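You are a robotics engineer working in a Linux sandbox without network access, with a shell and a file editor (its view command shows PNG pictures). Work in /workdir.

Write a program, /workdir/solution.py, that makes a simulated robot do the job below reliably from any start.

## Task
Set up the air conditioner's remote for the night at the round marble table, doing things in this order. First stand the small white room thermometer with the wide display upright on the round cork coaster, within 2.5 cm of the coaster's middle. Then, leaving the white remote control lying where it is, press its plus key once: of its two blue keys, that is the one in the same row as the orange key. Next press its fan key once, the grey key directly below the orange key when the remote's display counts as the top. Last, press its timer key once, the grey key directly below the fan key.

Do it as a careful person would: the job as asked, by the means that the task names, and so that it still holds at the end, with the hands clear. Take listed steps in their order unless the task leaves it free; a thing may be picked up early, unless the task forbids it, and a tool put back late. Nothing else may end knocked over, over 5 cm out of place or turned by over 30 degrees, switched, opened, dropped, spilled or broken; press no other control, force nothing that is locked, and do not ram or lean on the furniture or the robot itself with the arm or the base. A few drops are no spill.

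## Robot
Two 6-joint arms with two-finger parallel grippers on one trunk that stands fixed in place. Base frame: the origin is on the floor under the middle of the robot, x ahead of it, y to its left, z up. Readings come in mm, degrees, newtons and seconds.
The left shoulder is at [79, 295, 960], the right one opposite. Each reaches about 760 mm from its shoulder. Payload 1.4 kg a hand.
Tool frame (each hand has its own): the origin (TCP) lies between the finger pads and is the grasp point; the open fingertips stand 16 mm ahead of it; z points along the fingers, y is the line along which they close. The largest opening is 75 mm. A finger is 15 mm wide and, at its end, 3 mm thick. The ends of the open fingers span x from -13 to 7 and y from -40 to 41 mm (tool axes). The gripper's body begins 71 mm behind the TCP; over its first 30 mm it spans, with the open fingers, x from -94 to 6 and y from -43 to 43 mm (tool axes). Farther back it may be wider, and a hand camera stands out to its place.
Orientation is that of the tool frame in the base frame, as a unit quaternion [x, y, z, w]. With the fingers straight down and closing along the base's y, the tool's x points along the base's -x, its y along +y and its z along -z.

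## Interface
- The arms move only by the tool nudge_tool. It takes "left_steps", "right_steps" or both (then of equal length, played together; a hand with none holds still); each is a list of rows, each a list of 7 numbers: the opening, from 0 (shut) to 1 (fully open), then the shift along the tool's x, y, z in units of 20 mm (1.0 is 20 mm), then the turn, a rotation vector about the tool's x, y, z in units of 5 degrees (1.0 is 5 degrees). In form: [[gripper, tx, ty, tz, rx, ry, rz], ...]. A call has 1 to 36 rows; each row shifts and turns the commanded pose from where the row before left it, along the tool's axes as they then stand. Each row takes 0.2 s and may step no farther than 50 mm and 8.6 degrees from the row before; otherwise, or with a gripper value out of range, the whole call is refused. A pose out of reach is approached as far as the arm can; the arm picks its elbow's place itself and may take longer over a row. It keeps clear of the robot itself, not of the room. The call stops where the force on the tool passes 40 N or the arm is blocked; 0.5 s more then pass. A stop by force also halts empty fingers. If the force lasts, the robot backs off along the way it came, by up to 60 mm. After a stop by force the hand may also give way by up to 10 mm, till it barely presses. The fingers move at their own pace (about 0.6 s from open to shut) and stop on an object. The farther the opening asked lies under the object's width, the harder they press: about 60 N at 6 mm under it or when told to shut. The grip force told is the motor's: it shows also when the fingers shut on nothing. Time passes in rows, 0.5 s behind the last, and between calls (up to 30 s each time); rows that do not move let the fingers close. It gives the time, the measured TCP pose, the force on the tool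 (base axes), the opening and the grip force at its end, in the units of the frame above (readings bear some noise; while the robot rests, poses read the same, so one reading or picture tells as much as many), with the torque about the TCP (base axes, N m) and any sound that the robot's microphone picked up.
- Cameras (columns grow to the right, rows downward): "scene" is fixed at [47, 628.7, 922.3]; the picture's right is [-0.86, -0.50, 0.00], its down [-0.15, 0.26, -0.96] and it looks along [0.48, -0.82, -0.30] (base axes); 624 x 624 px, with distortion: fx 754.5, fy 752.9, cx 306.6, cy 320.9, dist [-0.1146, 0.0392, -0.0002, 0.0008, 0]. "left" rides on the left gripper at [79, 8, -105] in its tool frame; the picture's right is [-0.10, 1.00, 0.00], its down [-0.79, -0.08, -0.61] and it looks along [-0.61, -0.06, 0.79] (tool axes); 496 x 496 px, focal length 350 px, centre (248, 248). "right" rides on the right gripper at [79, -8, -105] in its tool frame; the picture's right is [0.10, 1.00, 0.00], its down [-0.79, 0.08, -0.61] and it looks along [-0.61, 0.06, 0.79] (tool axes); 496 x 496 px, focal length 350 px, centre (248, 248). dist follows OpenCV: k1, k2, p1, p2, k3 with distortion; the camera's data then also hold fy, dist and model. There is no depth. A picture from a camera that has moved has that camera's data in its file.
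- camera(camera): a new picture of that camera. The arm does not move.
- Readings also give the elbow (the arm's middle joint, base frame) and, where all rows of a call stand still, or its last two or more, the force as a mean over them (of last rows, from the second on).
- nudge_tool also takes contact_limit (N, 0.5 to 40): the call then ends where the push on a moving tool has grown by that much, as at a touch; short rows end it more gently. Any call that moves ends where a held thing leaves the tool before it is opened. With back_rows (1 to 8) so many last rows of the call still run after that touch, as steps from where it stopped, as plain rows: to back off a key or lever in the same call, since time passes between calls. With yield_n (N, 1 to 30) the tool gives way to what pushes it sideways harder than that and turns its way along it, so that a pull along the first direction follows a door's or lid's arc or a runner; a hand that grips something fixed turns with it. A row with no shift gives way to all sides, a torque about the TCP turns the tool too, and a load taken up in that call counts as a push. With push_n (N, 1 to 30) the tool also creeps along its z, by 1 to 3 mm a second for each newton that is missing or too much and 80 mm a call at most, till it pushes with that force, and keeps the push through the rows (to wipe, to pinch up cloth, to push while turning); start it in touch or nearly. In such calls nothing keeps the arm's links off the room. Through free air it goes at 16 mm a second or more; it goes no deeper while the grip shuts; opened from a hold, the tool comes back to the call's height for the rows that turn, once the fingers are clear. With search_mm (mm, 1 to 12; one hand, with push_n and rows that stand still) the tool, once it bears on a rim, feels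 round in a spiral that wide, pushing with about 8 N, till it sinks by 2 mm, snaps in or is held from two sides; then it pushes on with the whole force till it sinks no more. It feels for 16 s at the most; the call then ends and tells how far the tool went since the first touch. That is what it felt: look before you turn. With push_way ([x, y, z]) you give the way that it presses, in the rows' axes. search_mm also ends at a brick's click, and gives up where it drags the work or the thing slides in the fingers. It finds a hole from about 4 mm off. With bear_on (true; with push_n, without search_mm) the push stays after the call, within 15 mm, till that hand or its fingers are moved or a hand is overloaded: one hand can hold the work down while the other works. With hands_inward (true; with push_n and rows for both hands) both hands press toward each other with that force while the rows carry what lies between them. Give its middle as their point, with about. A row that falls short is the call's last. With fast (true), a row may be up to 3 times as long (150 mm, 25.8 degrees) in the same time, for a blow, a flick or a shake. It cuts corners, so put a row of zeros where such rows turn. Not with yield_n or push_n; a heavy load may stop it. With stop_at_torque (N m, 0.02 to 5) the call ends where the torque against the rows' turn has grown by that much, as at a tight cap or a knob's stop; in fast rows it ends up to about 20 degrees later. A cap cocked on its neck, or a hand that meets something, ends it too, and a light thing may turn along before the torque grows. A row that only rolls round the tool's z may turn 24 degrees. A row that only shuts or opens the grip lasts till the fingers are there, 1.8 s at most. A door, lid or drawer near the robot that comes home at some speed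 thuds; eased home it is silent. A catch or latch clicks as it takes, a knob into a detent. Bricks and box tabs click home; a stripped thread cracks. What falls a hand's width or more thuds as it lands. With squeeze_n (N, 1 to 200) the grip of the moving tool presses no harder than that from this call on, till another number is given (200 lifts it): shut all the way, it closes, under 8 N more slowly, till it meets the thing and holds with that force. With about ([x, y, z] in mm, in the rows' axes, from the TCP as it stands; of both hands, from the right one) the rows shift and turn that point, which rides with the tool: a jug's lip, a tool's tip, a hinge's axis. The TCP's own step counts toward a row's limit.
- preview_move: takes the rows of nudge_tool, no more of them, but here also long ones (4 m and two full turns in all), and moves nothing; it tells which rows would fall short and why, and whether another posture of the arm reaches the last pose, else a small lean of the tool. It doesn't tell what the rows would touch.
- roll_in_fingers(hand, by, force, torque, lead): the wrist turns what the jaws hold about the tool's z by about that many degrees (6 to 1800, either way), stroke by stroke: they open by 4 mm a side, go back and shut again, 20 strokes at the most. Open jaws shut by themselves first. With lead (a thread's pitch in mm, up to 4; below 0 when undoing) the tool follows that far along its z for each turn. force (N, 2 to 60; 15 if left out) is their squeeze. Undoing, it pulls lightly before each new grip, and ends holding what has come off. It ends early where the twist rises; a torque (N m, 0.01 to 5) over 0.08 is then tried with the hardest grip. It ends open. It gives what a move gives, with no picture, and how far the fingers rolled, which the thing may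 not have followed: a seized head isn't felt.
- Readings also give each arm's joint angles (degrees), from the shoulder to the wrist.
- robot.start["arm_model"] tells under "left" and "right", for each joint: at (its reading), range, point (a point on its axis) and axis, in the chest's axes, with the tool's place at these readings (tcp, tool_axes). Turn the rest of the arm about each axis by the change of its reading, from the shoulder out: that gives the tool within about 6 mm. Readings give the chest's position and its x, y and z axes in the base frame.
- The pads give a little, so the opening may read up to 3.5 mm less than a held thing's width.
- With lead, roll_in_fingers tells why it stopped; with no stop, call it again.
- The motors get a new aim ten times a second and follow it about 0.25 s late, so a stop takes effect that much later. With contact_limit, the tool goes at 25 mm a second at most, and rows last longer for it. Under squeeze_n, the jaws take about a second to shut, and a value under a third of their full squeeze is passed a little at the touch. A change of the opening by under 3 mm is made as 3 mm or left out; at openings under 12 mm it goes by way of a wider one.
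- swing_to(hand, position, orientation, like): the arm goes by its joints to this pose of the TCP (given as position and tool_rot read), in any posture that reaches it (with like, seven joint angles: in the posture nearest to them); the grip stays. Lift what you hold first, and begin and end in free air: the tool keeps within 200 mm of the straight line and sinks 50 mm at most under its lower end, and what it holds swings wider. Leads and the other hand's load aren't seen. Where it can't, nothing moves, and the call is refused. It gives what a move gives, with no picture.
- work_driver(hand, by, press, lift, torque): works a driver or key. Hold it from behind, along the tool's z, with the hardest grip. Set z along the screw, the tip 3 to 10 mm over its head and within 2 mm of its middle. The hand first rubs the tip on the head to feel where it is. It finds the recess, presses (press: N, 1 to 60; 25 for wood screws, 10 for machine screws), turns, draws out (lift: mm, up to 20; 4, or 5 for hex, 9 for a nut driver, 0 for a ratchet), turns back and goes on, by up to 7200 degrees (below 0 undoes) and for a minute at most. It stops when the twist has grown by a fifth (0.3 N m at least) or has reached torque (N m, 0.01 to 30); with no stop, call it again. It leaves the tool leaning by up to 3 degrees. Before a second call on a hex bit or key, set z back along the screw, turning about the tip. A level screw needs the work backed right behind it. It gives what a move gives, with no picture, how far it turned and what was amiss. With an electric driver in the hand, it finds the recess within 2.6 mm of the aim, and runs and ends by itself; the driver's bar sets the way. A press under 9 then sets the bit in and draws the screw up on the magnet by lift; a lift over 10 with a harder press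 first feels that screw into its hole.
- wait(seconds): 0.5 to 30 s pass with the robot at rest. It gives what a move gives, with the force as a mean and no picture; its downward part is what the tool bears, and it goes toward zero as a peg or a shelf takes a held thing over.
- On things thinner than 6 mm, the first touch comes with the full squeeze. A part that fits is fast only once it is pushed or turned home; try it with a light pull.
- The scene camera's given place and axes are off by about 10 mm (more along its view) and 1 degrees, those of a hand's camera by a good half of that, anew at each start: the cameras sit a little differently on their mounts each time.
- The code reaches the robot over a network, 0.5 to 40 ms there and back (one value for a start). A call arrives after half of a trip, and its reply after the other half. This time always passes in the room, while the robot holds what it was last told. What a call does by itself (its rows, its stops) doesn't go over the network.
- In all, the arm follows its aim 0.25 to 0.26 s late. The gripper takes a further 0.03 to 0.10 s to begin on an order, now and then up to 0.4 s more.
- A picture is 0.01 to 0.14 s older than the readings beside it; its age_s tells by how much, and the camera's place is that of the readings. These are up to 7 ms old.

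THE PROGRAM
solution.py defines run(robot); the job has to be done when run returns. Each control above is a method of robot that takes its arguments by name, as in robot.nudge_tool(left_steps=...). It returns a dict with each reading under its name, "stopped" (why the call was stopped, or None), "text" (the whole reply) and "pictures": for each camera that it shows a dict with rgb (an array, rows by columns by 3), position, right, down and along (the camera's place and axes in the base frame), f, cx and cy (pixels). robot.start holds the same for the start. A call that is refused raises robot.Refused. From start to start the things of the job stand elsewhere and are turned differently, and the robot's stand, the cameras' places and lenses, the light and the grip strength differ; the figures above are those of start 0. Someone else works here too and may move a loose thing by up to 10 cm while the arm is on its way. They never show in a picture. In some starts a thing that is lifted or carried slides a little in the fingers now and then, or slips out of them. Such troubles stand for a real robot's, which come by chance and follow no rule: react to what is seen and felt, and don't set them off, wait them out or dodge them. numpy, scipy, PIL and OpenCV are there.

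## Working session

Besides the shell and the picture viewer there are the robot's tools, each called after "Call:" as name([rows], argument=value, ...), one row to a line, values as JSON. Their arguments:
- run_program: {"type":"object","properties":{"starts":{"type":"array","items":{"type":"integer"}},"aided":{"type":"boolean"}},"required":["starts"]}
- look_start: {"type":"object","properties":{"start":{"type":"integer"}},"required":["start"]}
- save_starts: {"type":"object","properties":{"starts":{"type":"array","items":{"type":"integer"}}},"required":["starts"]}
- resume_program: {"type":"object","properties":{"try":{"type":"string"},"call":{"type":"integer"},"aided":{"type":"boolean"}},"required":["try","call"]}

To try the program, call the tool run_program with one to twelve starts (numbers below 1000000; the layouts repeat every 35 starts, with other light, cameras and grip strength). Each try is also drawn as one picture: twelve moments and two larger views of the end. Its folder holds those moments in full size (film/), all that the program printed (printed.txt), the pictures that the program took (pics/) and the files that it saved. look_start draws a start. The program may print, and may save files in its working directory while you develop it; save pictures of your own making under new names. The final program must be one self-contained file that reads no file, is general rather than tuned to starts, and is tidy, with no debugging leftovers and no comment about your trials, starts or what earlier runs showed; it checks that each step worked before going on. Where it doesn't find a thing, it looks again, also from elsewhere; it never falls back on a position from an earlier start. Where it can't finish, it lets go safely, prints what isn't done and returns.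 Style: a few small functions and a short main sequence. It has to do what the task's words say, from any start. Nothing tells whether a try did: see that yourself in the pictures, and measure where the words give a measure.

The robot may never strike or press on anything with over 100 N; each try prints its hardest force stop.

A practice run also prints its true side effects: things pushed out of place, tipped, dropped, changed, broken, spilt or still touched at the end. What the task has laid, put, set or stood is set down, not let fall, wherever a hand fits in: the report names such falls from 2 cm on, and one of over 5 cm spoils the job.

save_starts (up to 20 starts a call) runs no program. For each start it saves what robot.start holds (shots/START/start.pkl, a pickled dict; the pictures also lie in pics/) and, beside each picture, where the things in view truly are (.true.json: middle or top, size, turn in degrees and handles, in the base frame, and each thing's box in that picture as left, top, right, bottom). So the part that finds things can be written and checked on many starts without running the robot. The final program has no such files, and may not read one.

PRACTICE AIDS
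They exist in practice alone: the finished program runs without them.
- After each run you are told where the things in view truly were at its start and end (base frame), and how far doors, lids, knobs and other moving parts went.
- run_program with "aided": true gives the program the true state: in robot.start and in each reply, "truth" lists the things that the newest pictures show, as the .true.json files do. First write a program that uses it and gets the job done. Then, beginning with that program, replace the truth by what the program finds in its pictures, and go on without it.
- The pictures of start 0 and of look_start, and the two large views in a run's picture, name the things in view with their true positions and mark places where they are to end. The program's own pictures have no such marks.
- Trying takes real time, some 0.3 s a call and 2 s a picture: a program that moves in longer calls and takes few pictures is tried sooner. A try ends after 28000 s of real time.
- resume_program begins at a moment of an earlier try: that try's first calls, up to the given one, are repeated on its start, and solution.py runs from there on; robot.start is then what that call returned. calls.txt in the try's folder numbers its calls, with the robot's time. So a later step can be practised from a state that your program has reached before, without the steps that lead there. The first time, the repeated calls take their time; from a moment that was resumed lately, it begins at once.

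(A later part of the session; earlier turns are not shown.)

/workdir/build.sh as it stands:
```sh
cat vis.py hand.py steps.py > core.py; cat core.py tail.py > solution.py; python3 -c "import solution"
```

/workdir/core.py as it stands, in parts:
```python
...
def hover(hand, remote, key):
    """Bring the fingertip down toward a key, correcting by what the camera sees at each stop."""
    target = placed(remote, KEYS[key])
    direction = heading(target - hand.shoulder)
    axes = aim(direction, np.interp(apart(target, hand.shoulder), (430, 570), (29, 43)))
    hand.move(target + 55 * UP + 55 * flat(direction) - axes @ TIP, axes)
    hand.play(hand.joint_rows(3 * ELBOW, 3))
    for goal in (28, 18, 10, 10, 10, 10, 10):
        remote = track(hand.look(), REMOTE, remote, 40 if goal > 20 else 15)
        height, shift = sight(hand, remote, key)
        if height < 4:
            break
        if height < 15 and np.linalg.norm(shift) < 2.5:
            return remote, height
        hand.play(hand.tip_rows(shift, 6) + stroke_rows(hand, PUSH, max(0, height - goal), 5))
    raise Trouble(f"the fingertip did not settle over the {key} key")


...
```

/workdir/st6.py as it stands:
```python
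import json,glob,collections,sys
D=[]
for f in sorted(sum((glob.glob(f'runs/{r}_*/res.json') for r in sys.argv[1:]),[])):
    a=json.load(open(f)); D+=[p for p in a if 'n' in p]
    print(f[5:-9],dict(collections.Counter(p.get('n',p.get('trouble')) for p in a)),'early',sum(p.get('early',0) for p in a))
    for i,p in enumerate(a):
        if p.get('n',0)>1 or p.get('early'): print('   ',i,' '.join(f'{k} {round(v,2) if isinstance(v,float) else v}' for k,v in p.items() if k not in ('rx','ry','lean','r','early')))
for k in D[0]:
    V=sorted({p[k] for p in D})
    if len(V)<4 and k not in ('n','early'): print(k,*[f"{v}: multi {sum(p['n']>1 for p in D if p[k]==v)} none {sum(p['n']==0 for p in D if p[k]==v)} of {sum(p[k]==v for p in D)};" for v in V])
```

Call:
run_program(starts=[124,129,163,164,175,178,182,190], aided=true)

```text
start 124: the program ran to its end; ended at 6296 s after 3844 calls; force stops 0; side effects: none; picture: runs/033_start124/film.png
truly, at the start (base frame, mm): room thermometer middle [487.0, 66.0, 592.0], turned -90.0 degrees; coaster top [610.0, 40.0, 556.0], turned -91.0 degrees; white remote plus key middle [468.0, -129.0, 573.0], slid to -0.0 (shut 0.0, open 1.0); white remote fan key middle [446.0, -95.0, 573.0], slid to -0.0 (shut 0.0, open 1.0); white remote timer key middle [427.0, -96.0, 573.0], slid to -0.0 (shut 0.0, open 1.0); white remote light key middle [429.0, -132.0, 573.0], slid to -0.0 (shut 0.0, open 1.0); white remote minus key middle [448.0, -130.0, 573.0], slid to -0.0 (shut 0.0, open 1.0); white remote turbo key middle [428.0, -114.0, 573.0], slid to -0.0 (shut 0.0, open 1.0); white remote swing key middle [447.0, -113.0, 573.0], slid to -0.0 (shut 0.0, open 1.0); white remote mode key middle [467.0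, -111.0, 573.0], slid to -0.0 (shut 0.0, open 1.0); white remote control middle [447.0, -113.0, 561.0], turned -86.0 degrees; white remote power key middle [466.0, -94.0, 573.0], slid to -0.0 (shut 0.0, open 1.0); white remote battery lid middle [398.0, -116.0, 552.0], slid to 0.0 (shut 0.0, open 54.0); coaster middle [610.0, 40.0, 553.0], turned -91.0 degrees; remote stand middle [674.0, -162.0, 600.0], turned -90.0 degrees; round marble table middle [494.0, -82.0, 275.0], turned -90.0 degrees
truly, at the end (base frame, mm): room thermometer middle [487.0, 66.0, 592.0], turned -90.0 degrees; coaster top [610.0, 40.0, 556.0], turned -91.0 degrees; white remote plus key middle [448.0, -140.0, 573.0], slid to -0.0 (shut 0.0, open 1.0); white remote fan key middle [424.0, -107.0, 573.0], slid to -0.0 (shut 0.0, open 1.0); white remote timer key middle [405.0, -109.0, 573.0], slid to -0.0 (shut 0.0, open 1.0); white remote swing key middle [426.0, -125.0, 573.0], slid to -0.0 (shut 0.0, open 1.0); white remote power key middle [444.0, -105.0, 573.0], slid to -0.0 (shut 0.0, open 1.0); white remote turbo key middle [407.0, -127.0, 573.0], slid to -0.0 (shut 0.0, open 1.0); white remote mode key middle [446.0, -122.0, 573.0], slid to -0.0 (shut 0.0, open 1.0); white remote control middle [427.0, -124.0, 561.0], turned -84.0 degrees; white remote minus key middle [428.0, -142.0, 573.0], slid to -0.0 (shut 0.0, open 1.0); white remote light key middle [409.0, -144.0, 573.0], slid to -0.0 (shut 0.0, open 1.0); round marble table middle [494.0, -82.0, 275.0], turned -90.0 degrees; coaster middle [610.0, 40.0, 553.0], turned -91.0 degrees; remote stand middle [674.0, -162.0, 600.0], turned -90.0 degrees
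truly, parts that move: white remote plus key slides from 0 (shut) to 1 (open) mm: -0 at the start, -0 to -0 on the way, -0 at the end; white remote fan key slides from 0 (shut) to 1 (open) mm: -0 at the start, -0 to -0 on the way, -0 at the end; white remote timer key slides from 0 (shut) to 1 (open) mm: -0 at the start, -0 to -0 on the way, -0 at the end; white remote light key slides from 0 (shut) to 1 (open) mm: -0 at the start, -0 to -0 on the way, -0 at the end; white remote minus key slides from 0 (shut) to 1 (open) mm: -0 at the start, -0 to -0 on the way, -0 at the end; white remote turbo key slides from 0 (shut) to 1 (open) mm: -0 at the start, -0 to -0 on the way, -0 at the end; white remote swing key slides from 0 (shut) to 1 (open) mm: -0 at the start, -0 to -0 on the way, -0 at the end; white remote mode key slides from 0 (shut) to 1 (open) mm: -0 at the start, -0 to -0 on the way, -0 at the end
heard  looks 0

start 129: the simulator could not run this start; take another

start 163: the program ran to its end; ended at 6450 s after 3882 calls; force stops 0; side effects: none; picture: runs/033_start163/film.png
truly, at the start (base frame, mm): room thermometer middle [492.0, -13.0, 592.0], turned -90.0 degrees; coaster top [598.0, 103.0, 556.0], turned -61.0 degrees; white remote plus key middle [418.0, -129.0, 573.0], slid to -0.0 (shut 0.0, open 1.0); white remote fan key middle [396.0, -95.0, 573.0], slid to -0.0 (shut 0.0, open 1.0); white remote timer key middle [377.0, -96.0, 573.0], slid to -0.0 (shut 0.0, open 1.0); white remote power key middle [416.0, -94.0, 573.0], slid to -0.0 (shut 0.0, open 1.0); white remote light key middle [379.0, -131.0, 573.0], slid to -0.0 (shut 0.0, open 1.0); white remote minus key middle [398.0, -130.0, 573.0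], slid to -0.0 (shut 0.0, open 1.0); white remote turbo key middle [378.0, -114.0, 573.0], slid to -0.0 (shut 0.0, open 1.0); white remote swing key middle [397.0, -113.0, 573.0], slid to -0.0 (shut 0.0, open 1.0); white remote mode key middle [417.0, -111.0, 573.0], slid to -0.0 (shut 0.0, open 1.0); white remote control middle [397.0, -113.0, 561.0], turned -86.0 degrees; coaster middle [598.0, 103.0, 553.0], turned -61.0 degrees; round marble table middle [444.0, -82.0, 275.0], turned -90.0 degrees; remote stand middle [624.0, -162.0, 600.0], turned -90.0 degrees
truly, at the end (base frame, mm): room thermometer middle [456.0, 46.0, 592.0], turned -94.0 degrees; coaster top [598.0, 103.0, 556.0], turned -61.0 degrees; white remote plus key middle [397.0, -139.0, 573.0], slid to -0.0 (shut 0.0, open 1.0); white remote fan key middle [374.0, -106.0, 573.0], slid to -0.0 (shut 0.0, open 1.0); white remote timer key middle [355.0, -108.0, 573.0], slid to -0.0 (shut 0.0, open 1.0); white remote swing key middle [375.0, -123.0, 573.0], slid to -0.0 (shut 0.0, open 1.0); white remote turbo key middle [356.0, -125.0, 573.0], slid to -0.0 (shut 0.0, open 1.0); white remote power key middle [394.0, -104.0, 573.0], slid to -0.0 (shut 0.0, open 1.0); white remote mode key middle [395.0, -121.0, 573.0], slid to -0.0 (shut 0.0, open 1.0); white remote control middle [376.0, -123.0, 561.0], turned -85.0 degrees; white remote minus key middle [377.0, -141.0, 573.0], slid to -0.0 (shut 0.0, open 1.0); white remote light key middle [358.0, -143.0, 573.0], slid to -0.0 (shut 0.0, open 1.0); round marble table middle [445.0, -82.0, 275.0], turned -90.0 degrees; remote stand middle [624.0, -162.0, 600.0], turned -90.0 degrees; coaster middle [598.0, 103.0, 553.0], turned -61.0 degrees
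truly, parts that move: white remote plus key slides from 0 (shut) to 1 (open) mm: -0 at the start, -0 to -0 on the way, -0 at the end; white remote fan key slides from 0 (shut) to 1 (open) mm: -0 at the start, -0 to -0 on the way, -0 at the end; white remote timer key slides from 0 (shut) to 1 (open) mm: -0 at the start, -0 to -0 on the way, -0 at the end; white remote power key slides from 0 (shut) to 1 (open) mm: -0 at the start, -0 to -0 on the way, -0 at the end; white remote light key slides from 0 (shut) to 1 (open) mm: -0 at the start, -0 to -0 on the way, -0 at the end; white remote minus key slides from 0 (shut) to 1 (open) mm: -0 at the start, -0 to -0 on the way, -0 at the end; white remote turbo key slides from 0 (shut) to 1 (open) mm: -0 at the start, -0 to -0 on the way, -0 at the end; white remote swing key slides from 0 (shut) to 1 (open) mm: -0 at the start, -0 to -0 on the way, -0 at the end
heard  looks 0

start 164: the program ran to its end; ended at 6701 s after 3860 calls; force stops 0; side effects: none; picture: runs/033_start164/film.png
truly, at the start (base frame, mm): room thermometer middle [448.0, 153.0, 592.0], turned -90.0 degrees; coaster top [628.0, 160.0, 556.0], turned 129.0 degrees; white remote plus key middle [518.0, -29.0, 573.0], slid to -0.0 (shut 0.0, open 1.0); white remote fan key middle [496.0, 5.0, 573.0], slid to -0.0 (shut 0.0, open 1.0); white remote timer key middle [477.0, 4.0, 573.0], slid to -0.0 (shut 0.0, open 1.0); white remote light key middle [479.0, -32.0, 573.0], slid to -0.0 (shut 0.0, open 1.0); white remote turbo key middle [478.0, -14.0, 573.0], slid to -0.0 (shut 0.0, open 1.0); white remote minus key middle [498.0, -30.0, 573.0], slid to -0.0 (shut 0.0, open 1.0); white remote swing key middle [497.0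, -13.0, 573.0], slid to -0.0 (shut 0.0, open 1.0); white remote mode key middle [517.0, -11.0, 573.0], slid to -0.0 (shut 0.0, open 1.0); white remote control middle [497.0, -13.0, 561.0], turned -86.0 degrees; white remote power key middle [516.0, 6.0, 573.0], slid to -0.0 (shut 0.0, open 1.0); coaster middle [628.0, 160.0, 553.0], turned 129.0 degrees; round marble table middle [545.0, 18.0, 275.0], turned -90.0 degrees; remote stand middle [724.0, -62.0, 600.0], turned -90.0 degrees
truly, at the end (base frame, mm): room thermometer middle [448.0, 153.0, 592.0], turned -90.0 degrees; coaster top [628.0, 160.0, 556.0], turned 129.0 degrees; white remote plus key middle [508.0, -37.0, 573.0], slid to -0.0 (shut 0.0, open 1.0); white remote fan key middle [484.0, -4.0, 573.0], slid to -0.0 (shut 0.0, open 1.0); white remote timer key middle [465.0, -7.0, 573.0], slid to -0.0 (shut 0.0, open 1.0); white remote turbo key middle [467.0, -24.0, 573.0], slid to -0.0 (shut 0.0, open 1.0); white remote swing key middle [486.0, -22.0, 573.0], slid to -0.0 (shut 0.0, open 1.0); white remote power key middle [504.0, -2.0, 573.0], slid to -0.0 (shut 0.0, open 1.0); white remote light key middle [469.0, -42.0, 573.0], slid to -0.0 (shut 0.0, open 1.0); white remote control middle [487.0, -22.0, 561.0], turned -84.0 degrees; white remote minus key middle [488.0, -39.0, 573.0], slid to -0.0 (shut 0.0, open 1.0); white remote mode key middle [506.0, -20.0, 573.0], slid to -0.0 (shut 0.0, open 1.0); white remote battery lid middle [438.0, -27.0, 552.0], slid to 0.0 (shut 0.0, open 54.0); round marble table middle [545.0, 18.0, 275.0], turned -90.0 degrees; coaster middle [628.0, 160.0, 553.0], turned 129.0 degrees; remote stand middle [724.0, -62.0, 600.0], turned -90.0 degrees
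truly, parts that move: white remote plus key slides from 0 (shut) to 1 (open) mm: -0 at the start, -0 to -0 on the way, -0 at the end; white remote fan key slides from 0 (shut) to 1 (open) mm: -0 at the start, -0 to -0 on the way, -0 at the end; white remote timer key slides from 0 (shut) to 1 (open) mm: -0 at the start, -0 to -0 on the way, -0 at the end; white remote light key slides from 0 (shut) to 1 (open) mm: -0 at the start, -0 to -0 on the way, -0 at the end; white remote turbo key slides from 0 (shut) to 1 (open) mm: -0 at the start, -0 to -0 on the way, -0 at the end; white remote minus key slides from 0 (shut) to 1 (open) mm: -0 at the start, -0 to -0 on the way, -0 at the end; white remote swing key slides from 0 (shut) to 1 (open) mm: -0 at the start, -0 to -0 on the way, -0 at the end; white remote mode key slides from 0 (shut) to 1 (open) mm: -0 at the start, -0 to -0 on the way, -0 at the end
heard  looks 0

start 175: the program ran to its end; ended at 6585 s after 3904 calls; force stops 0; side effects: none; picture: runs/033_start175/film.png
truly, at the start (base frame, mm): room thermometer middle [434.0, 161.0, 592.0], turned -90.0 degrees; coaster top [630.0, 81.0, 556.0], turned -135.0 degrees; white remote plus key middle [518.0, -79.0, 573.0], slid to -0.0 (shut 0.0, open 1.0); white remote fan key middle [496.0, -45.0, 573.0], slid to -0.0 (shut 0.0, open 1.0); white remote timer key middle [477.0, -46.0, 573.0], slid to -0.0 (shut 0.0, open 1.0); white remote light key middle [479.0, -82.0, 573.0], slid to -0.0 (shut 0.0, open 1.0); white remote turbo key middle [478.0, -64.0, 573.0], slid to -0.0 (shut 0.0, open 1.0); white remote minus key middle [498.0, -80.0, 573.0], slid to -0.0 (shut 0.0, open 1.0); white remote swing key middle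 [497.0, -63.0, 573.0], slid to -0.0 (shut 0.0, open 1.0); white remote mode key middle [517.0, -61.0, 573.0], slid to -0.0 (shut 0.0, open 1.0); white remote control middle [497.0, -63.0, 561.0], turned -86.0 degrees; white remote power key middle [516.0, -44.0, 573.0], slid to -0.0 (shut 0.0, open 1.0); coaster middle [630.0, 81.0, 553.0], turned -135.0 degrees; round marble table middle [544.0, -32.0, 275.0], turned -90.0 degrees; remote stand middle [724.0, -112.0, 600.0], turned -90.0 degrees
truly, at the end (base frame, mm): room thermometer middle [434.0, 161.0, 592.0], turned -90.0 degrees; coaster top [630.0, 81.0, 556.0], turned -135.0 degrees; white remote plus key middle [506.0, -87.0, 573.0], slid to -0.0 (shut 0.0, open 1.0); white remote fan key middle [482.0, -54.0, 573.0], slid to -0.0 (shut 0.0, open 1.0); white remote timer key middle [463.0, -56.0, 573.0], slid to -0.0 (shut 0.0, open 1.0); white remote turbo key middle [465.0, -74.0, 573.0], slid to -0.0 (shut 0.0, open 1.0); white remote swing key middle [484.0, -72.0, 573.0], slid to -0.0 (shut 0.0, open 1.0); white remote power key middle [502.0, -52.0, 573.0], slid to -0.0 (shut 0.0, open 1.0); white remote light key middle [467.0, -91.0, 573.0], slid to -0.0 (shut 0.0, open 1.0); white remote control middle [485.0, -71.0, 561.0], turned -84.0 degrees; white remote mode key middle [504.0, -69.0, 573.0], slid to -0.0 (shut 0.0, open 1.0); white remote minus key middle [486.0, -89.0, 573.0], slid to -0.0 (shut 0.0, open 1.0); white remote battery lid middle [436.0, -77.0, 552.0], slid to 0.0 (shut 0.0, open 54.0); round marble table middle [545.0, -32.0, 275.0], turned -90.0 degrees; coaster middle [630.0, 81.0, 553.0], turned -135.0 degrees; remote stand middle [724.0, -112.0, 600.0], turned -90.0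 degrees
truly, parts that move: white remote plus key slides from 0 (shut) to 1 (open) mm: -0 at the start, -0 to -0 on the way, -0 at the end; white remote fan key slides from 0 (shut) to 1 (open) mm: -0 at the start, -0 to -0 on the way, -0 at the end; white remote timer key slides from 0 (shut) to 1 (open) mm: -0 at the start, -0 to -0 on the way, -0 at the end; white remote light key slides from 0 (shut) to 1 (open) mm: -0 at the start, -0 to -0 on the way, -0 at the end; white remote turbo key slides from 0 (shut) to 1 (open) mm: -0 at the start, -0 to -0 on the way, -0 at the end; white remote minus key slides from 0 (shut) to 1 (open) mm: -0 at the start, -0 to -0 on the way, -0 at the end; white remote swing key slides from 0 (shut) to 1 (open) mm: -0 at the start, -0 to -0 on the way, -0 at the end; white remote mode key slides from 0 (shut) to 1 (open) mm: -0 at the start, -0 to -0 on the way, -0 at the end
heard  looks 0

start 178: the program ran to its end; ended at 6402 s after 3864 calls; force stops 0; side effects: none; picture: runs/033_start178/film.png
truly, at the start (base frame, mm): room thermometer middle [344.0, 61.0, 592.0], turned -90.0 degrees; coaster top [671.0, 94.0, 556.0], turned 96.0 degrees; white remote plus key middle [468.0, -79.0, 573.0], slid to -0.0 (shut 0.0, open 1.0); white remote fan key middle [446.0, -45.0, 573.0], slid to -0.0 (shut 0.0, open 1.0); white remote timer key middle [427.0, -46.0, 573.0], slid to -0.0 (shut 0.0, open 1.0); white remote light key middle [429.0, -82.0, 573.0], slid to -0.0 (shut 0.0, open 1.0); white remote turbo key middle [428.0, -64.0, 573.0], slid to -0.0 (shut 0.0, open 1.0); white remote minus key middle [448.0, -80.0, 573.0], slid to -0.0 (shut 0.0, open 1.0); white remote swing key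 middle [447.0, -63.0, 573.0], slid to -0.0 (shut 0.0, open 1.0); white remote mode key middle [467.0, -61.0, 573.0], slid to -0.0 (shut 0.0, open 1.0); white remote power key middle [466.0, -44.0, 573.0], slid to -0.0 (shut 0.0, open 1.0); white remote control middle [447.0, -63.0, 561.0], turned -86.0 degrees; round marble table middle [494.0, -32.0, 275.0], turned -90.0 degrees; coaster middle [671.0, 94.0, 553.0], turned 96.0 degrees; remote stand middle [674.0, -112.0, 600.0], turned -90.0 degrees
truly, at the end (base frame, mm): room thermometer middle [344.0, 61.0, 592.0], turned -90.0 degrees; coaster top [671.0, 94.0, 556.0], turned 96.0 degrees; white remote plus key middle [446.0, -92.0, 573.0], slid to -0.0 (shut 0.0, open 1.0); white remote fan key middle [423.0, -59.0, 573.0], slid to -0.0 (shut 0.0, open 1.0); white remote timer key middle [404.0, -60.0, 573.0], slid to -0.0 (shut 0.0, open 1.0); white remote swing key middle [425.0, -76.0, 573.0], slid to -0.0 (shut 0.0, open 1.0); white remote turbo key middle [406.0, -78.0, 573.0], slid to -0.0 (shut 0.0, open 1.0); white remote power key middle [443.0, -57.0, 573.0], slid to -0.0 (shut 0.0, open 1.0); white remote mode key middle [445.0, -75.0, 573.0], slid to -0.0 (shut 0.0, open 1.0); white remote control middle [425.0, -76.0, 561.0], turned -85.0 degrees; white remote minus key middle [426.0, -94.0, 573.0], slid to -0.0 (shut 0.0, open 1.0); white remote light key middle [407.0, -96.0, 573.0], slid to -0.0 (shut 0.0, open 1.0); round marble table middle [495.0, -32.0, 275.0], turned -90.0 degrees; remote stand middle [674.0, -112.0, 600.0], turned -90.0 degrees; coaster middle [671.0, 94.0, 553.0], turned 96.0 degrees
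truly, parts that move: white remote plus key slides from 0 (shut) to 1 (open) mm: -0 at the start, -0 to -0 on the way, -0 at the end; white remote fan key slides from 0 (shut) to 1 (open) mm: -0 at the start, -0 to -0 on the way, -0 at the end; white remote timer key slides from 0 (shut) to 1 (open) mm: -0 at the start, -0 to -0 on the way, -0 at the end; white remote light key slides from 0 (shut) to 1 (open) mm: -0 at the start, -0 to -0 on the way, -0 at the end; white remote turbo key slides from 0 (shut) to 1 (open) mm: -0 at the start, -0 to -0 on the way, -0 at the end; white remote minus key slides from 0 (shut) to 1 (open) mm: -0 at the start, -0 to -0 on the way, -0 at the end; white remote swing key slides from 0 (shut) to 1 (open) mm: -0 at the start, -0 to -0 on the way, -0 at the end; white remote mode key slides from 0 (shut) to 1 (open) mm: -0 at the start, -0 to -0 on the way, -0 at the end
heard  looks 0

start 182: the program ran to its end; ended at 6476 s after 3869 calls; force stops 0; side effects: none; picture: runs/033_start182/film.png
truly, at the start (base frame, mm): room thermometer middle [357.0, 47.0, 592.0], turned -90.0 degrees; coaster top [543.0, 89.0, 556.0], turned 170.0 degrees; white remote plus key middle [468.0, -79.0, 573.0], slid to -0.0 (shut 0.0, open 1.0); white remote fan key middle [446.0, -45.0, 573.0], slid to -0.0 (shut 0.0, open 1.0); white remote timer key middle [427.0, -46.0, 573.0], slid to -0.0 (shut 0.0, open 1.0); white remote light key middle [429.0, -82.0, 573.0], slid to -0.0 (shut 0.0, open 1.0); white remote turbo key middle [428.0, -64.0, 573.0], slid to -0.0 (shut 0.0, open 1.0); white remote minus key middle [448.0, -80.0, 573.0], slid to -0.0 (shut 0.0, open 1.0); white remote swing key middle [447.0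, -63.0, 573.0], slid to -0.0 (shut 0.0, open 1.0); white remote mode key middle [467.0, -61.0, 573.0], slid to -0.0 (shut 0.0, open 1.0); white remote control middle [447.0, -63.0, 561.0], turned -86.0 degrees; white remote power key middle [466.0, -44.0, 573.0], slid to -0.0 (shut 0.0, open 1.0); round marble table middle [494.0, -32.0, 275.0], turned -90.0 degrees; coaster middle [543.0, 89.0, 553.0], turned 170.0 degrees; remote stand middle [674.0, -112.0, 600.0], turned -90.0 degrees
truly, at the end (base frame, mm): room thermometer middle [357.0, 47.0, 592.0], turned -90.0 degrees; coaster top [543.0, 89.0, 556.0], turned 170.0 degrees; white remote plus key middle [450.0, -92.0, 573.0], slid to -0.0 (shut 0.0, open 1.0); white remote fan key middle [426.0, -59.0, 573.0], slid to -0.0 (shut 0.0, open 1.0); white remote timer key middle [407.0, -61.0, 573.0], slid to -0.0 (shut 0.0, open 1.0); white remote turbo key middle [409.0, -78.0, 573.0], slid to -0.0 (shut 0.0, open 1.0); white remote swing key middle [428.0, -76.0, 573.0], slid to -0.0 (shut 0.0, open 1.0); white remote power key middle [446.0, -57.0, 573.0], slid to -0.0 (shut 0.0, open 1.0); white remote mode key middle [448.0, -74.0, 573.0], slid to -0.0 (shut 0.0, open 1.0); white remote control middle [428.0, -76.0, 561.0], turned -84.0 degrees; white remote light key middle [411.0, -96.0, 573.0], slid to -0.0 (shut 0.0, open 1.0); white remote minus key middle [430.0, -94.0, 573.0], slid to -0.0 (shut 0.0, open 1.0); round marble table middle [495.0, -32.0, 275.0], turned -90.0 degrees; coaster middle [543.0, 89.0, 553.0], turned 170.0 degrees; remote stand middle [674.0, -112.0, 600.0], turned -90.0 degrees
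truly, parts that move: white remote plus key slides from 0 (shut) to 1 (open) mm: -0 at the start, -0 to -0 on the way, -0 at the end; white remote fan key slides from 0 (shut) to 1 (open) mm: -0 at the start, -0 to -0 on the way, -0 at the end; white remote timer key slides from 0 (shut) to 1 (open) mm: -0 at the start, -0 to -0 on the way, -0 at the end; white remote light key slides from 0 (shut) to 1 (open) mm: -0 at the start, -0 to -0 on the way, -0 at the end; white remote turbo key slides from 0 (shut) to 1 (open) mm: -0 at the start, -0 to -0 on the way, -0 at the end; white remote minus key slides from 0 (shut) to 1 (open) mm: -0 at the start, -0 to -0 on the way, -0 at the end; white remote swing key slides from 0 (shut) to 1 (open) mm: -0 at the start, -0 to -0 on the way, -0 at the end; white remote mode key slides from 0 (shut) to 1 (open) mm: -0 at the start, -0 to -0 on the way, -0 at the end
heard  looks 0

start 190: the program ran to its end; ended at 6300 s after 3842 calls; force stops 0; side effects: none; picture: runs/033_start190/film.png
truly, at the start (base frame, mm): room thermometer middle [339.0, 38.0, 592.0], turned -90.0 degrees; coaster top [546.0, 80.0, 556.0], turned 31.0 degrees; white remote plus key middle [418.0, -79.0, 573.0], slid to -0.0 (shut 0.0, open 1.0); white remote fan key middle [396.0, -45.0, 573.0], slid to -0.0 (shut 0.0, open 1.0); white remote timer key middle [377.0, -46.0, 573.0], slid to -0.0 (shut 0.0, open 1.0); white remote light key middle [379.0, -81.0, 573.0], slid to -0.0 (shut 0.0, open 1.0); white remote minus key middle [398.0, -80.0, 573.0], slid to -0.0 (shut 0.0, open 1.0); white remote turbo key middle [378.0, -64.0, 573.0], slid to -0.0 (shut 0.0, open 1.0); white remote swing key middle [397.0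, -63.0, 573.0], slid to -0.0 (shut 0.0, open 1.0); white remote mode key middle [417.0, -61.0, 573.0], slid to -0.0 (shut 0.0, open 1.0); white remote control middle [397.0, -63.0, 561.0], turned -86.0 degrees; white remote power key middle [416.0, -44.0, 573.0], slid to -0.0 (shut 0.0, open 1.0); remote stand middle [624.0, -112.0, 600.0], turned -90.0 degrees; coaster middle [546.0, 80.0, 553.0], turned 31.0 degrees; round marble table middle [444.0, -32.0, 275.0], turned -90.0 degrees
truly, at the end (base frame, mm): room thermometer middle [339.0, 38.0, 592.0], turned -90.0 degrees; coaster top [546.0, 80.0, 556.0], turned 31.0 degrees; white remote plus key middle [391.0, -97.0, 573.0], slid to -0.0 (shut 0.0, open 1.0); white remote fan key middle [369.0, -64.0, 573.0], slid to -0.0 (shut 0.0, open 1.0); white remote timer key middle [350.0, -65.0, 573.0], slid to -0.0 (shut 0.0, open 1.0); white remote swing key middle [370.0, -81.0, 573.0], slid to -0.0 (shut 0.0, open 1.0); white remote turbo key middle [351.0, -83.0, 573.0], slid to -0.0 (shut 0.0, open 1.0); white remote power key middle [388.0, -62.0, 573.0], slid to -0.0 (shut 0.0, open 1.0); white remote mode key middle [390.0, -79.0, 573.0], slid to -0.0 (shut 0.0, open 1.0); white remote control middle [370.0, -81.0, 561.0], turned -85.0 degrees; white remote minus key middle [371.0, -99.0, 573.0], slid to -0.0 (shut 0.0, open 1.0); white remote light key middle [352.0, -100.0, 573.0], slid to -0.0 (shut 0.0, open 1.0); round marble table middle [445.0, -32.0, 275.0], turned -90.0 degrees; coaster middle [546.0, 80.0, 553.0], turned 31.0 degrees; remote stand middle [624.0, -112.0, 600.0], turned -90.0 degrees
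truly, parts that move: white remote plus key slides from 0 (shut) to 1 (open) mm: -0 at the start, -0 to -0 on the way, -0 at the end; white remote fan key slides from 0 (shut) to 1 (open) mm: -0 at the start, -0 to -0 on the way, -0 at the end; white remote timer key slides from 0 (shut) to 1 (open) mm: -0 at the start, -0 to -0 on the way, -0 at the end; white remote light key slides from 0 (shut) to 1 (open) mm: -0 at the start, -0 to -0 on the way, -0 at the end; white remote minus key slides from 0 (shut) to 1 (open) mm: -0 at the start, -0 to -0 on the way, -0 at the end; white remote turbo key slides from 0 (shut) to 1 (open) mm: -0 at the start, -0 to -0 on the way, -0 at the end; white remote swing key slides from 0 (shut) to 1 (open) mm: -0 at the start, -0 to -0 on the way, -0 at the end; white remote mode key slides from 0 (shut) to 1 (open) mm: -0 at the start, -0 to -0 on the way, -0 at the end
heard  looks 0
```

```bash
cd /workdir; python3 st6.py 033
```

```text
033_start124 {1: 480} early 0
033_start163 {1: 478, 2: 2} early 0
    6 fresh 0 hold 3 depth 13 dl 0 e 0.05 key plus el 104.2 true_lean 23.34 height 9.45 mx 0.98 my -1.26 stops 3 n 2
    163 fresh 1 hold 3 depth 11 dl 0 e 0.15 key fan el 107.8 true_lean 23.88 height 8.09 mx -0.31 my -0.62 stops 3 n 2
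033_start164 {1: 479, 2: 1} early 0
    71 fresh 0 hold 1 depth 11 dl 0 e 0.15 key timer el 78.4 true_lean 30.31 height 10.11 mx 1.13 my -0.08 stops 3 n 2
033_start175 {1: 479, 2: 1} early 0
    94 fresh 1 hold 1 depth 11 dl 0 e 0.15 key fan el 80.6 true_lean 28.57 height 9.93 mx 1.79 my -0.11 stops 3 n 2
033_start178 {1: 480} early 0
033_start182 {1: 477, 2: 2, 0: 1} early 0
    74 fresh 0 hold 3 depth 13 dl 0 e 0.05 key timer el 96.3 true_lean 23.92 height 9.35 mx 0.78 my -1.37 stops 3 n 2
    200 fresh 0 hold 1 depth 11 dl 3 e 0.05 key timer el 101.0 true_lean 26.44 height 10.78 mx 1.0 my -1.68 stops 3 n 2
033_start190 {1: 480} early 0
fresh 0: multi 4 none 1 of 1685; 1: multi 2 none 0 of 1675;
hold 1: multi 3 none 1 of 1624; 3: multi 3 none 0 of 1736;
depth 11: multi 4 none 0 of 1659; 13: multi 2 none 1 of 1701;
dl 0: multi 5 none 1 of 1670; 3: multi 1 none 0 of 1690;
e 0.05: multi 3 none 1 of 1698; 0.15: multi 3 none 0 of 1662;
key fan: multi 2 none 0 of 1120; plus: multi 1 none 0 of 1120; timer: multi 3 none 1 of 1120;
stops 2: multi 0 none 0 of 24; 3: multi 6 none 1 of 3220; 4: multi 0 none 0 of 116;
```

```bash
cd /workdir; sed -i 's/(430, 570), (29, 43))/(430, 570), (32, 46))/' steps.py; sh build.sh; grep -n "(32, 46)" core.py; cat vis.py
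```

```text
660:    axes = aim(direction, np.interp(apart(target, hand.shoulder), (430, 570), (32, 46)))
"""Stand the thermometer on the coaster (left hand), then press plus, fan and timer on the remote (right hand).

Things are found by fitting their outlines to the hand cameras' pictures, and each approach is corrected by a
new picture at every stop. Lengths are in mm, angles in degrees.
"""
from collections import namedtuple
from contextlib import suppress
from itertools import cycle, islice, product

import cv2
import numpy as np
from scipy.ndimage import map_coordinates
from scipy.spatial.transform import Rotation

UP = np.array([0.0, 0.0, 1.0])
TABLE_Z = 550.0

# ---------------------------------------------------------------- shapes

Pose = namedtuple("Pose", "at axes")
# match: share of the visible outline that lies on an edge; seen: share of the outline that is visible.
Fit = namedtuple("Fit", "pose match seen")
# parts: convex bodies, each with the maps that show its edge; probes: points, with the material expected there.
Model = namedtuple("Model", "name parts probes yaws")
ORIGIN = Pose(np.zeros(3), np.eye(3))


def turn(axis, degrees):
    return Rotation.from_rotvec(np.multiply(axis, degrees), degrees=True).as_matrix()


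def placed(pose, points):
    """Points given in a pose's own axes, as seen from outside it."""
    return np.asarray(points, float) @ pose.axes.T + pose.at


def joined(frame, pose):
    """A pose given in a frame, as seen from outside it."""
    return Pose(placed(frame, pose.at), frame.axes @ pose.axes)


def within(frame, pose):
    """A pose as seen from a frame."""
    return Pose((pose.at - frame.at) @ frame.axes, frame.axes.T @ pose.axes)


def upright(pose):
    return Pose(pose.at, turn(UP, heading(pose.axes[:, 0])))


def heading(vector):
    return np.degrees(np.arctan2(vector[1], vector[0]))


def flat(direction):
    """The level unit vector with this heading."""
    return turn(UP, direction)[:, 0]


def apart(a, b):
    """The distance between two points, seen from above."""
    return np.linalg.norm((a - b)[:2])


def slab(xs, ys, zs, radius):
    """Corner points of an upright prism whose outline is a rounded rectangle."""
    count = 4 * max(3, int(1.5 * radius ** 0.5))
    angles = (np.arange(count) + 0.5) * 2 * np.pi / count
    x = np.where(np.cos(angles) > 0, xs[1] - radius, xs[0] + radius) + radius * np.cos(angles)
    y = np.where(np.sin(angles) > 0, ys[1] - radius, ys[0] + radius) + radius * np.sin(angles)
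    return np.vstack([np.c_[x, y, np.full(count, z)] for z in zs])


def block(xs, ys, zs, radius):
    """Surface points of a box with rounded edges."""
    ways = np.array([way for way in product(range(3), repeat=3) if 2 in way]) + 0.01
    ways /= np.linalg.norm(ways, axis=1)[:, None]
    corners = zip(product(xs, ys, zs), product((-1, 1), repeat=3))
    return np.vstack([corner + radius * (ways - 1) * signs for corner, signs in corners])


def disc(radius, zs):
    angles = np.linspace(0, 2 * np.pi, 120, endpoint=False)
    return np.vstack([np.c_[radius * np.cos(angles), radius * np.sin(angles), np.full(120, z)] for z in zs])


def key_shape(name, length, width, radius):
    x, y, z = KEYS[name]
    return slab((x - length / 2, x + length / 2), (y - width / 2, y + width / 2), (22, z), radius)


# The keys' tops in the remote's own axes, with x toward its display.
KEYS = {"power": (20, 17.6, 23.4), "plus": (20, -17.6, 23.4), "minus": (0.3, -17.6, 23.4),
        "fan": (0.3, 17.6, 23.4), "timer": (-19.4, 17.6, 23.4)}

MARBLE_RADIUS = 271.6
TABLE = Model(
    "table",
    [("marble edge", disc(MARBLE_RADIUS, [0]))],
    [("marble", disc(245, [0])[::3]), ("wood", disc(290, [0])[::3])],
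    [0])
COASTER = Model(
    "coaster",
    [("cork", disc(50, [0, 6]))],
    [("cork", np.vstack([disc(40, [6])[::15], disc(18, [6])[::30]])), ("no cork", disc(62, [0])[::15])],
    [0])
THERMOMETER = Model(
    "thermometer",
    [("white/bright/dark", block((-16, 1.4), (-44.5, 44.5), (5, 84), 5.3)),
     ("white/bright/dark", block((0, 4.4), (-39.4, 39.4), (10, 79.2), 0.3)),
     ("slate", block((-24.4, 25), (-34.4, 34.4), (0, 7), 1.8))],
    [("case", [(-6, y, z) for y in (-38, -20, 0, 20, 38) for z in (20, 50, 78)]),
     ("no marble", [(x, y, 3) for x in (-21, 21) for y in (-30, 0, 30)]),
     ("no case", [(-6, y, z) for y in (-58, 58) for z in (20, 70)])],
    range(0, 180, 15))
REMOTE = Model(
    "remote",
    [("dark", key_shape("power", 12.3, 13.7, 5.6)), ("dark", key_shape("plus", 12.2, 13.2, 2.6)),
     ("dark", key_shape("minus", 12.2, 13.2, 2.6)), ("bright", slab((34.1, 65.8), (-17.65, 17.65), [22.2], 0.3)),
     ("dark", slab((30, 70), (-22.35, 22.35), [22.1], 5.3))],
    [("green", [(x, y, 22) for x in (38, 50, 62) for y in (-13, 13)]),
     ("slate", [(x, y, 23) for x in (-4, 4, 16, 24) for y in (-22, -13)]),
     ("plastic", [(x, y, 22) for x in (-40, -70) for y in (-20, 20)])],
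    range(0, 360, 10))
REMOTE_BODY = [("plastic", block((-81, 81), (-27.5, 27.5), (0, 23), 2))]

FINGER_WAIST = list(product((6, -27), (0, 6.5), [-3]))
FINGERTIP = np.array([*product((6, -4), (0, 2), [16]), *FINGER_WAIST])
FINGER_ROOT = np.array([*FINGER_WAIST, *product((6, -80), (0, 33), [-60])])


def fingers(opening, shapes):
    return [("always dark", (shape + (0, opening / 2, 0)) * (1, side, 1)) for shape in shapes for side in (1, -1)]


# ---------------------------------------------------------------- vision

def ramp(values, zero, one):
    return np.clip((values - zero) / (one - zero), 0, 1)


def colour_maps(rgb):
    """How well each pixel suits each material, judged against the marble's own colour."""
    light = cv2.GaussianBlur(rgb.astype(np.float32), (0, 0), 1) + 4
    grey, yellow, red = light[..., 1], np.log(light[..., 1] / light[..., 2]), np.log(light[..., 0] / light[..., 1])
    stone = (grey > 80) & (yellow > 0.1) & (red < 0.2)
    stone[len(stone) // 2:] = False
    if not stone.any():
        stone[:] = True
    grey, yellow, red = grey / np.median(grey[stone]), yellow - np.median(yellow[stone]), red - np.median(red[stone])
    lit, pale = ramp(grey, 0.3, 0.55), ramp(yellow, -0.02, -0.12)
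    cork = ramp(cv2.GaussianBlur(red, (0, 0), 1), 0.05, 0.22) * ramp(red, 0.45, 0.35)
    wood = ramp(red, 0.15, 0.3) * ramp(grey, 0.45, 0.3)
    green = ramp(red, -0.04, -0.09) * ramp(yellow, -0.18, -0.12) * lit
    marble = (1 - pale) * lit * (1 - cork) * (1 - green)
    case = np.maximum(pale * lit, green)
    border = np.minimum(cv2.dilate(wood, np.ones((13, 13))), cv2.dilate(marble, np.ones((13, 13)))) > 0.5
    return {"bright": 2 * grey, "dark": -2 * grey, "marble": marble, "no marble": 1 - marble, "wood": wood,
            "marble edge": np.where(border, 2 * grey, np.nan), "cork": cork, "no cork": 1 - cork,
            "white": pale * lit, "case": case, "no case": 1 - case, "green": green,
            "slate": ramp(grey, 0.8, 0.2) * ramp(red, 0.2, 0.05), "plastic": ramp(yellow, 0, -0.2) * lit}


def camera_pose(picture):
    axes = np.array([picture["right"], picture["down"], picture["along"]]).T
    return Pose(np.array(picture["position"], float), Rotation.from_matrix(axes).as_matrix())


class View:
    """A hand camera's picture, the camera's pose, and which pixels are hidden."""

    def __init__(self, picture):
        self.maps = colour_maps(picture["rgb"])
        self.focal, self.centre = picture["f"], np.array([picture["cx"], picture["cy"]]) - 0.5
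        self.camera = camera_pose(picture)
        self.hidden = np.zeros(picture["rgb"].shape[:2], np.uint8)

    def project(self, points):
        local = (points - self.camera.at) @ self.camera.axes
        return self.focal * local[..., :2] / np.maximum(local[..., 2:], 5) + self.centre

    def read(self, image, pixels, outside=0.0):
        return map_coordinates(image, [pixels[..., 1], pixels[..., 0]], order=1, cval=outside, output=np.float32)

    def cover(self, mask, points, margin):
        hull = cv2.convexHull(np.round(self.project(points)).astype(np.int32))
        cv2.fillConvexPoly(mask, hull, 1)
        cv2.polylines(mask, [hull], True, 1, 2 * margin + 1)

    def hide(self, parts, pose):
        for _, points in parts:
            self.cover(self.hidden, placed(pose, points), 4)


def outline(view, points, hidden):
    """Visible points on a convex body's silhouette, with their outward normals in the picture."""
    pixels = view.project(points)
    start = cv2.convexHull(pixels.astype(np.float32), returnPoints=False)[:, 0]
    end = np.roll(start, -1)
    sides = pixels[end] - pixels[start]
    lengths = np.linalg.norm(sides, axis=1) + 1e-9
    way = np.r_[0, np.cumsum(np.minimum(lengths, 400))]
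    marks = np.interp(np.arange(0, way[-1] - 0.1, 2.5), way, np.arange(len(way)))
    side, share = marks.astype(int), marks[:, None] % 1
    samples = (1 - share) * points[start[side]] + share * points[end[side]]
    normals = (sides / lengths[:, None])[side, ::-1] * (1, -1)
    visible = view.read(hidden, view.project(samples), outside=1) == 0
    return samples[visible], normals[visible], len(marks)


def edges(view, parts, pose, reach):
    """Silhouette points, their normals, and how far along each the picture's edge lies (nan: no edge)."""
    hidden, found, total = view.hidden.copy(), [], 0
    offsets = np.arange(-reach - 1, reach + 1.1, 0.5)
    for cues, shape in parts:
        points, normals, count = outline(view, placed(pose, shape), hidden)
        view.cover(hidden, placed(pose, shape), 1)
        pixels = view.project(points)[:, None] + offsets[:, None] * normals[:, None]
        profiles = np.array([view.read(view.maps[cue], pixels, np.nan) for cue in cues.split("/")])
        profiles[:, view.read(view.hidden, pixels) > 0] = np.nan
        step = np.nan_to_num(profiles[..., :-4] - profiles[..., 4:]).max(axis=0)
        middle = offsets[2:-2]
        best = np.argmax(step * np.exp(-0.5 * (middle / reach) ** 2), axis=1)
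        peak = step[np.arange(len(step)), best]
        weight = np.clip(step - 0.6 * peak[:, None], 0, None) * (abs(middle - middle[best, None]) <= 2)
        gap = weight @ middle / (weight.sum(axis=1) + 1e-9)
        found.append((points, normals, np.where(peak > 0.2, gap, np.nan)))
        total += count
    return (*(np.concatenate(column) for column in zip(*found)), total)


def fit(view, parts, pose, prior, slack, reach=16):
    """Pull a model onto the picture's edges; slack (mm, then degrees) is how far it may stray from prior."""
    stiffness = 1 / np.r_[slack[:3], np.radians(slack[3:])] ** 2
    for reach in np.r_[np.geomspace(reach, 3, 7), 3, 3, 3].round():
        points, normals, gaps, _ = edges(view, parts, pose, reach)
        points, normals, gaps = (a[np.isfinite(gaps)] for a in (points, normals, gaps))
        pull = np.stack([((view.project(points + 0.1 * axis) - view.project(points)) * normals).sum(1) * 10
                         for axis in np.eye(3)], axis=1)
        slopes = np.c_[pull, np.cross(points - pose.at, pull)]
        stray = np.r_[pose.at - prior.at, Rotation.from_matrix(pose.axes @ prior.axes.T).as_rotvec()]
        change = np.zeros(6)
        for _ in range(4):
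            weights = 1 / (1 + ((gaps - slopes @ change) / (reach / 3)) ** 2) / (reach / 2) ** 2
            change = np.linalg.solve((slopes.T * weights) @ slopes + np.diag(stiffness),
                                     (slopes.T * weights) @ gaps - stiffness * stray)
        pose = Pose(pose.at + change[:3], Rotation.from_rotvec(change[3:]).as_matrix() @ pose.axes)
    _, _, gaps, total = edges(view, parts, pose, 3)
    return Fit(pose, np.sum(abs(gaps) < 1.6) / max(len(gaps), 30), len(gaps) / max(total, 1))


def guesses(view, model, middle, radius, spacing, count):
    """The most promising upright poses on a level grid round a place, going by colour alone."""
    steps = np.arange(-radius, radius + 1, spacing)
    grid = np.stack(np.meshgrid(steps, steps, [0]), -1).reshape(-1, 3)
    grid = grid[np.linalg.norm(grid, axis=1) <= radius] + middle
    scores = np.zeros((len(model.yaws), len(grid)))
    for material, probes in model.probes:
        votes = (2 * view.maps[material] - 1) * (view.hidden == 0)
        for row, yaw in zip(scores, model.yaws):
            row += view.read(votes, view.project(grid[:, None] + probes @ turn(UP, yaw).T)).mean(axis=1)
    poses = []
    for _ in range(count):
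        row, column = np.unravel_index(scores.argmax(), scores.shape)
        poses.append(Pose(grid[column], turn(UP, model.yaws[row])))
        alike = abs((np.array(model.yaws) - model.yaws[row] + 180) % 360 - 180) <= 30
        scores[np.ix_(alike, np.linalg.norm(grid - grid[column], axis=1) < 6 * spacing)] = -9
    return poses
```

```bash
cd /workdir; cp core.py solution.py; cp core.py final_v1.py; python3 -c "import solution"; grep -n "truth\|open(\|pickle" solution.py; wc -l solution.py; awk 'length>120' solution.py; python3 -m pyflakes solution.py 2>&1 | head
```

```text
711 solution.py
python3.13: No module named pyflakes
```

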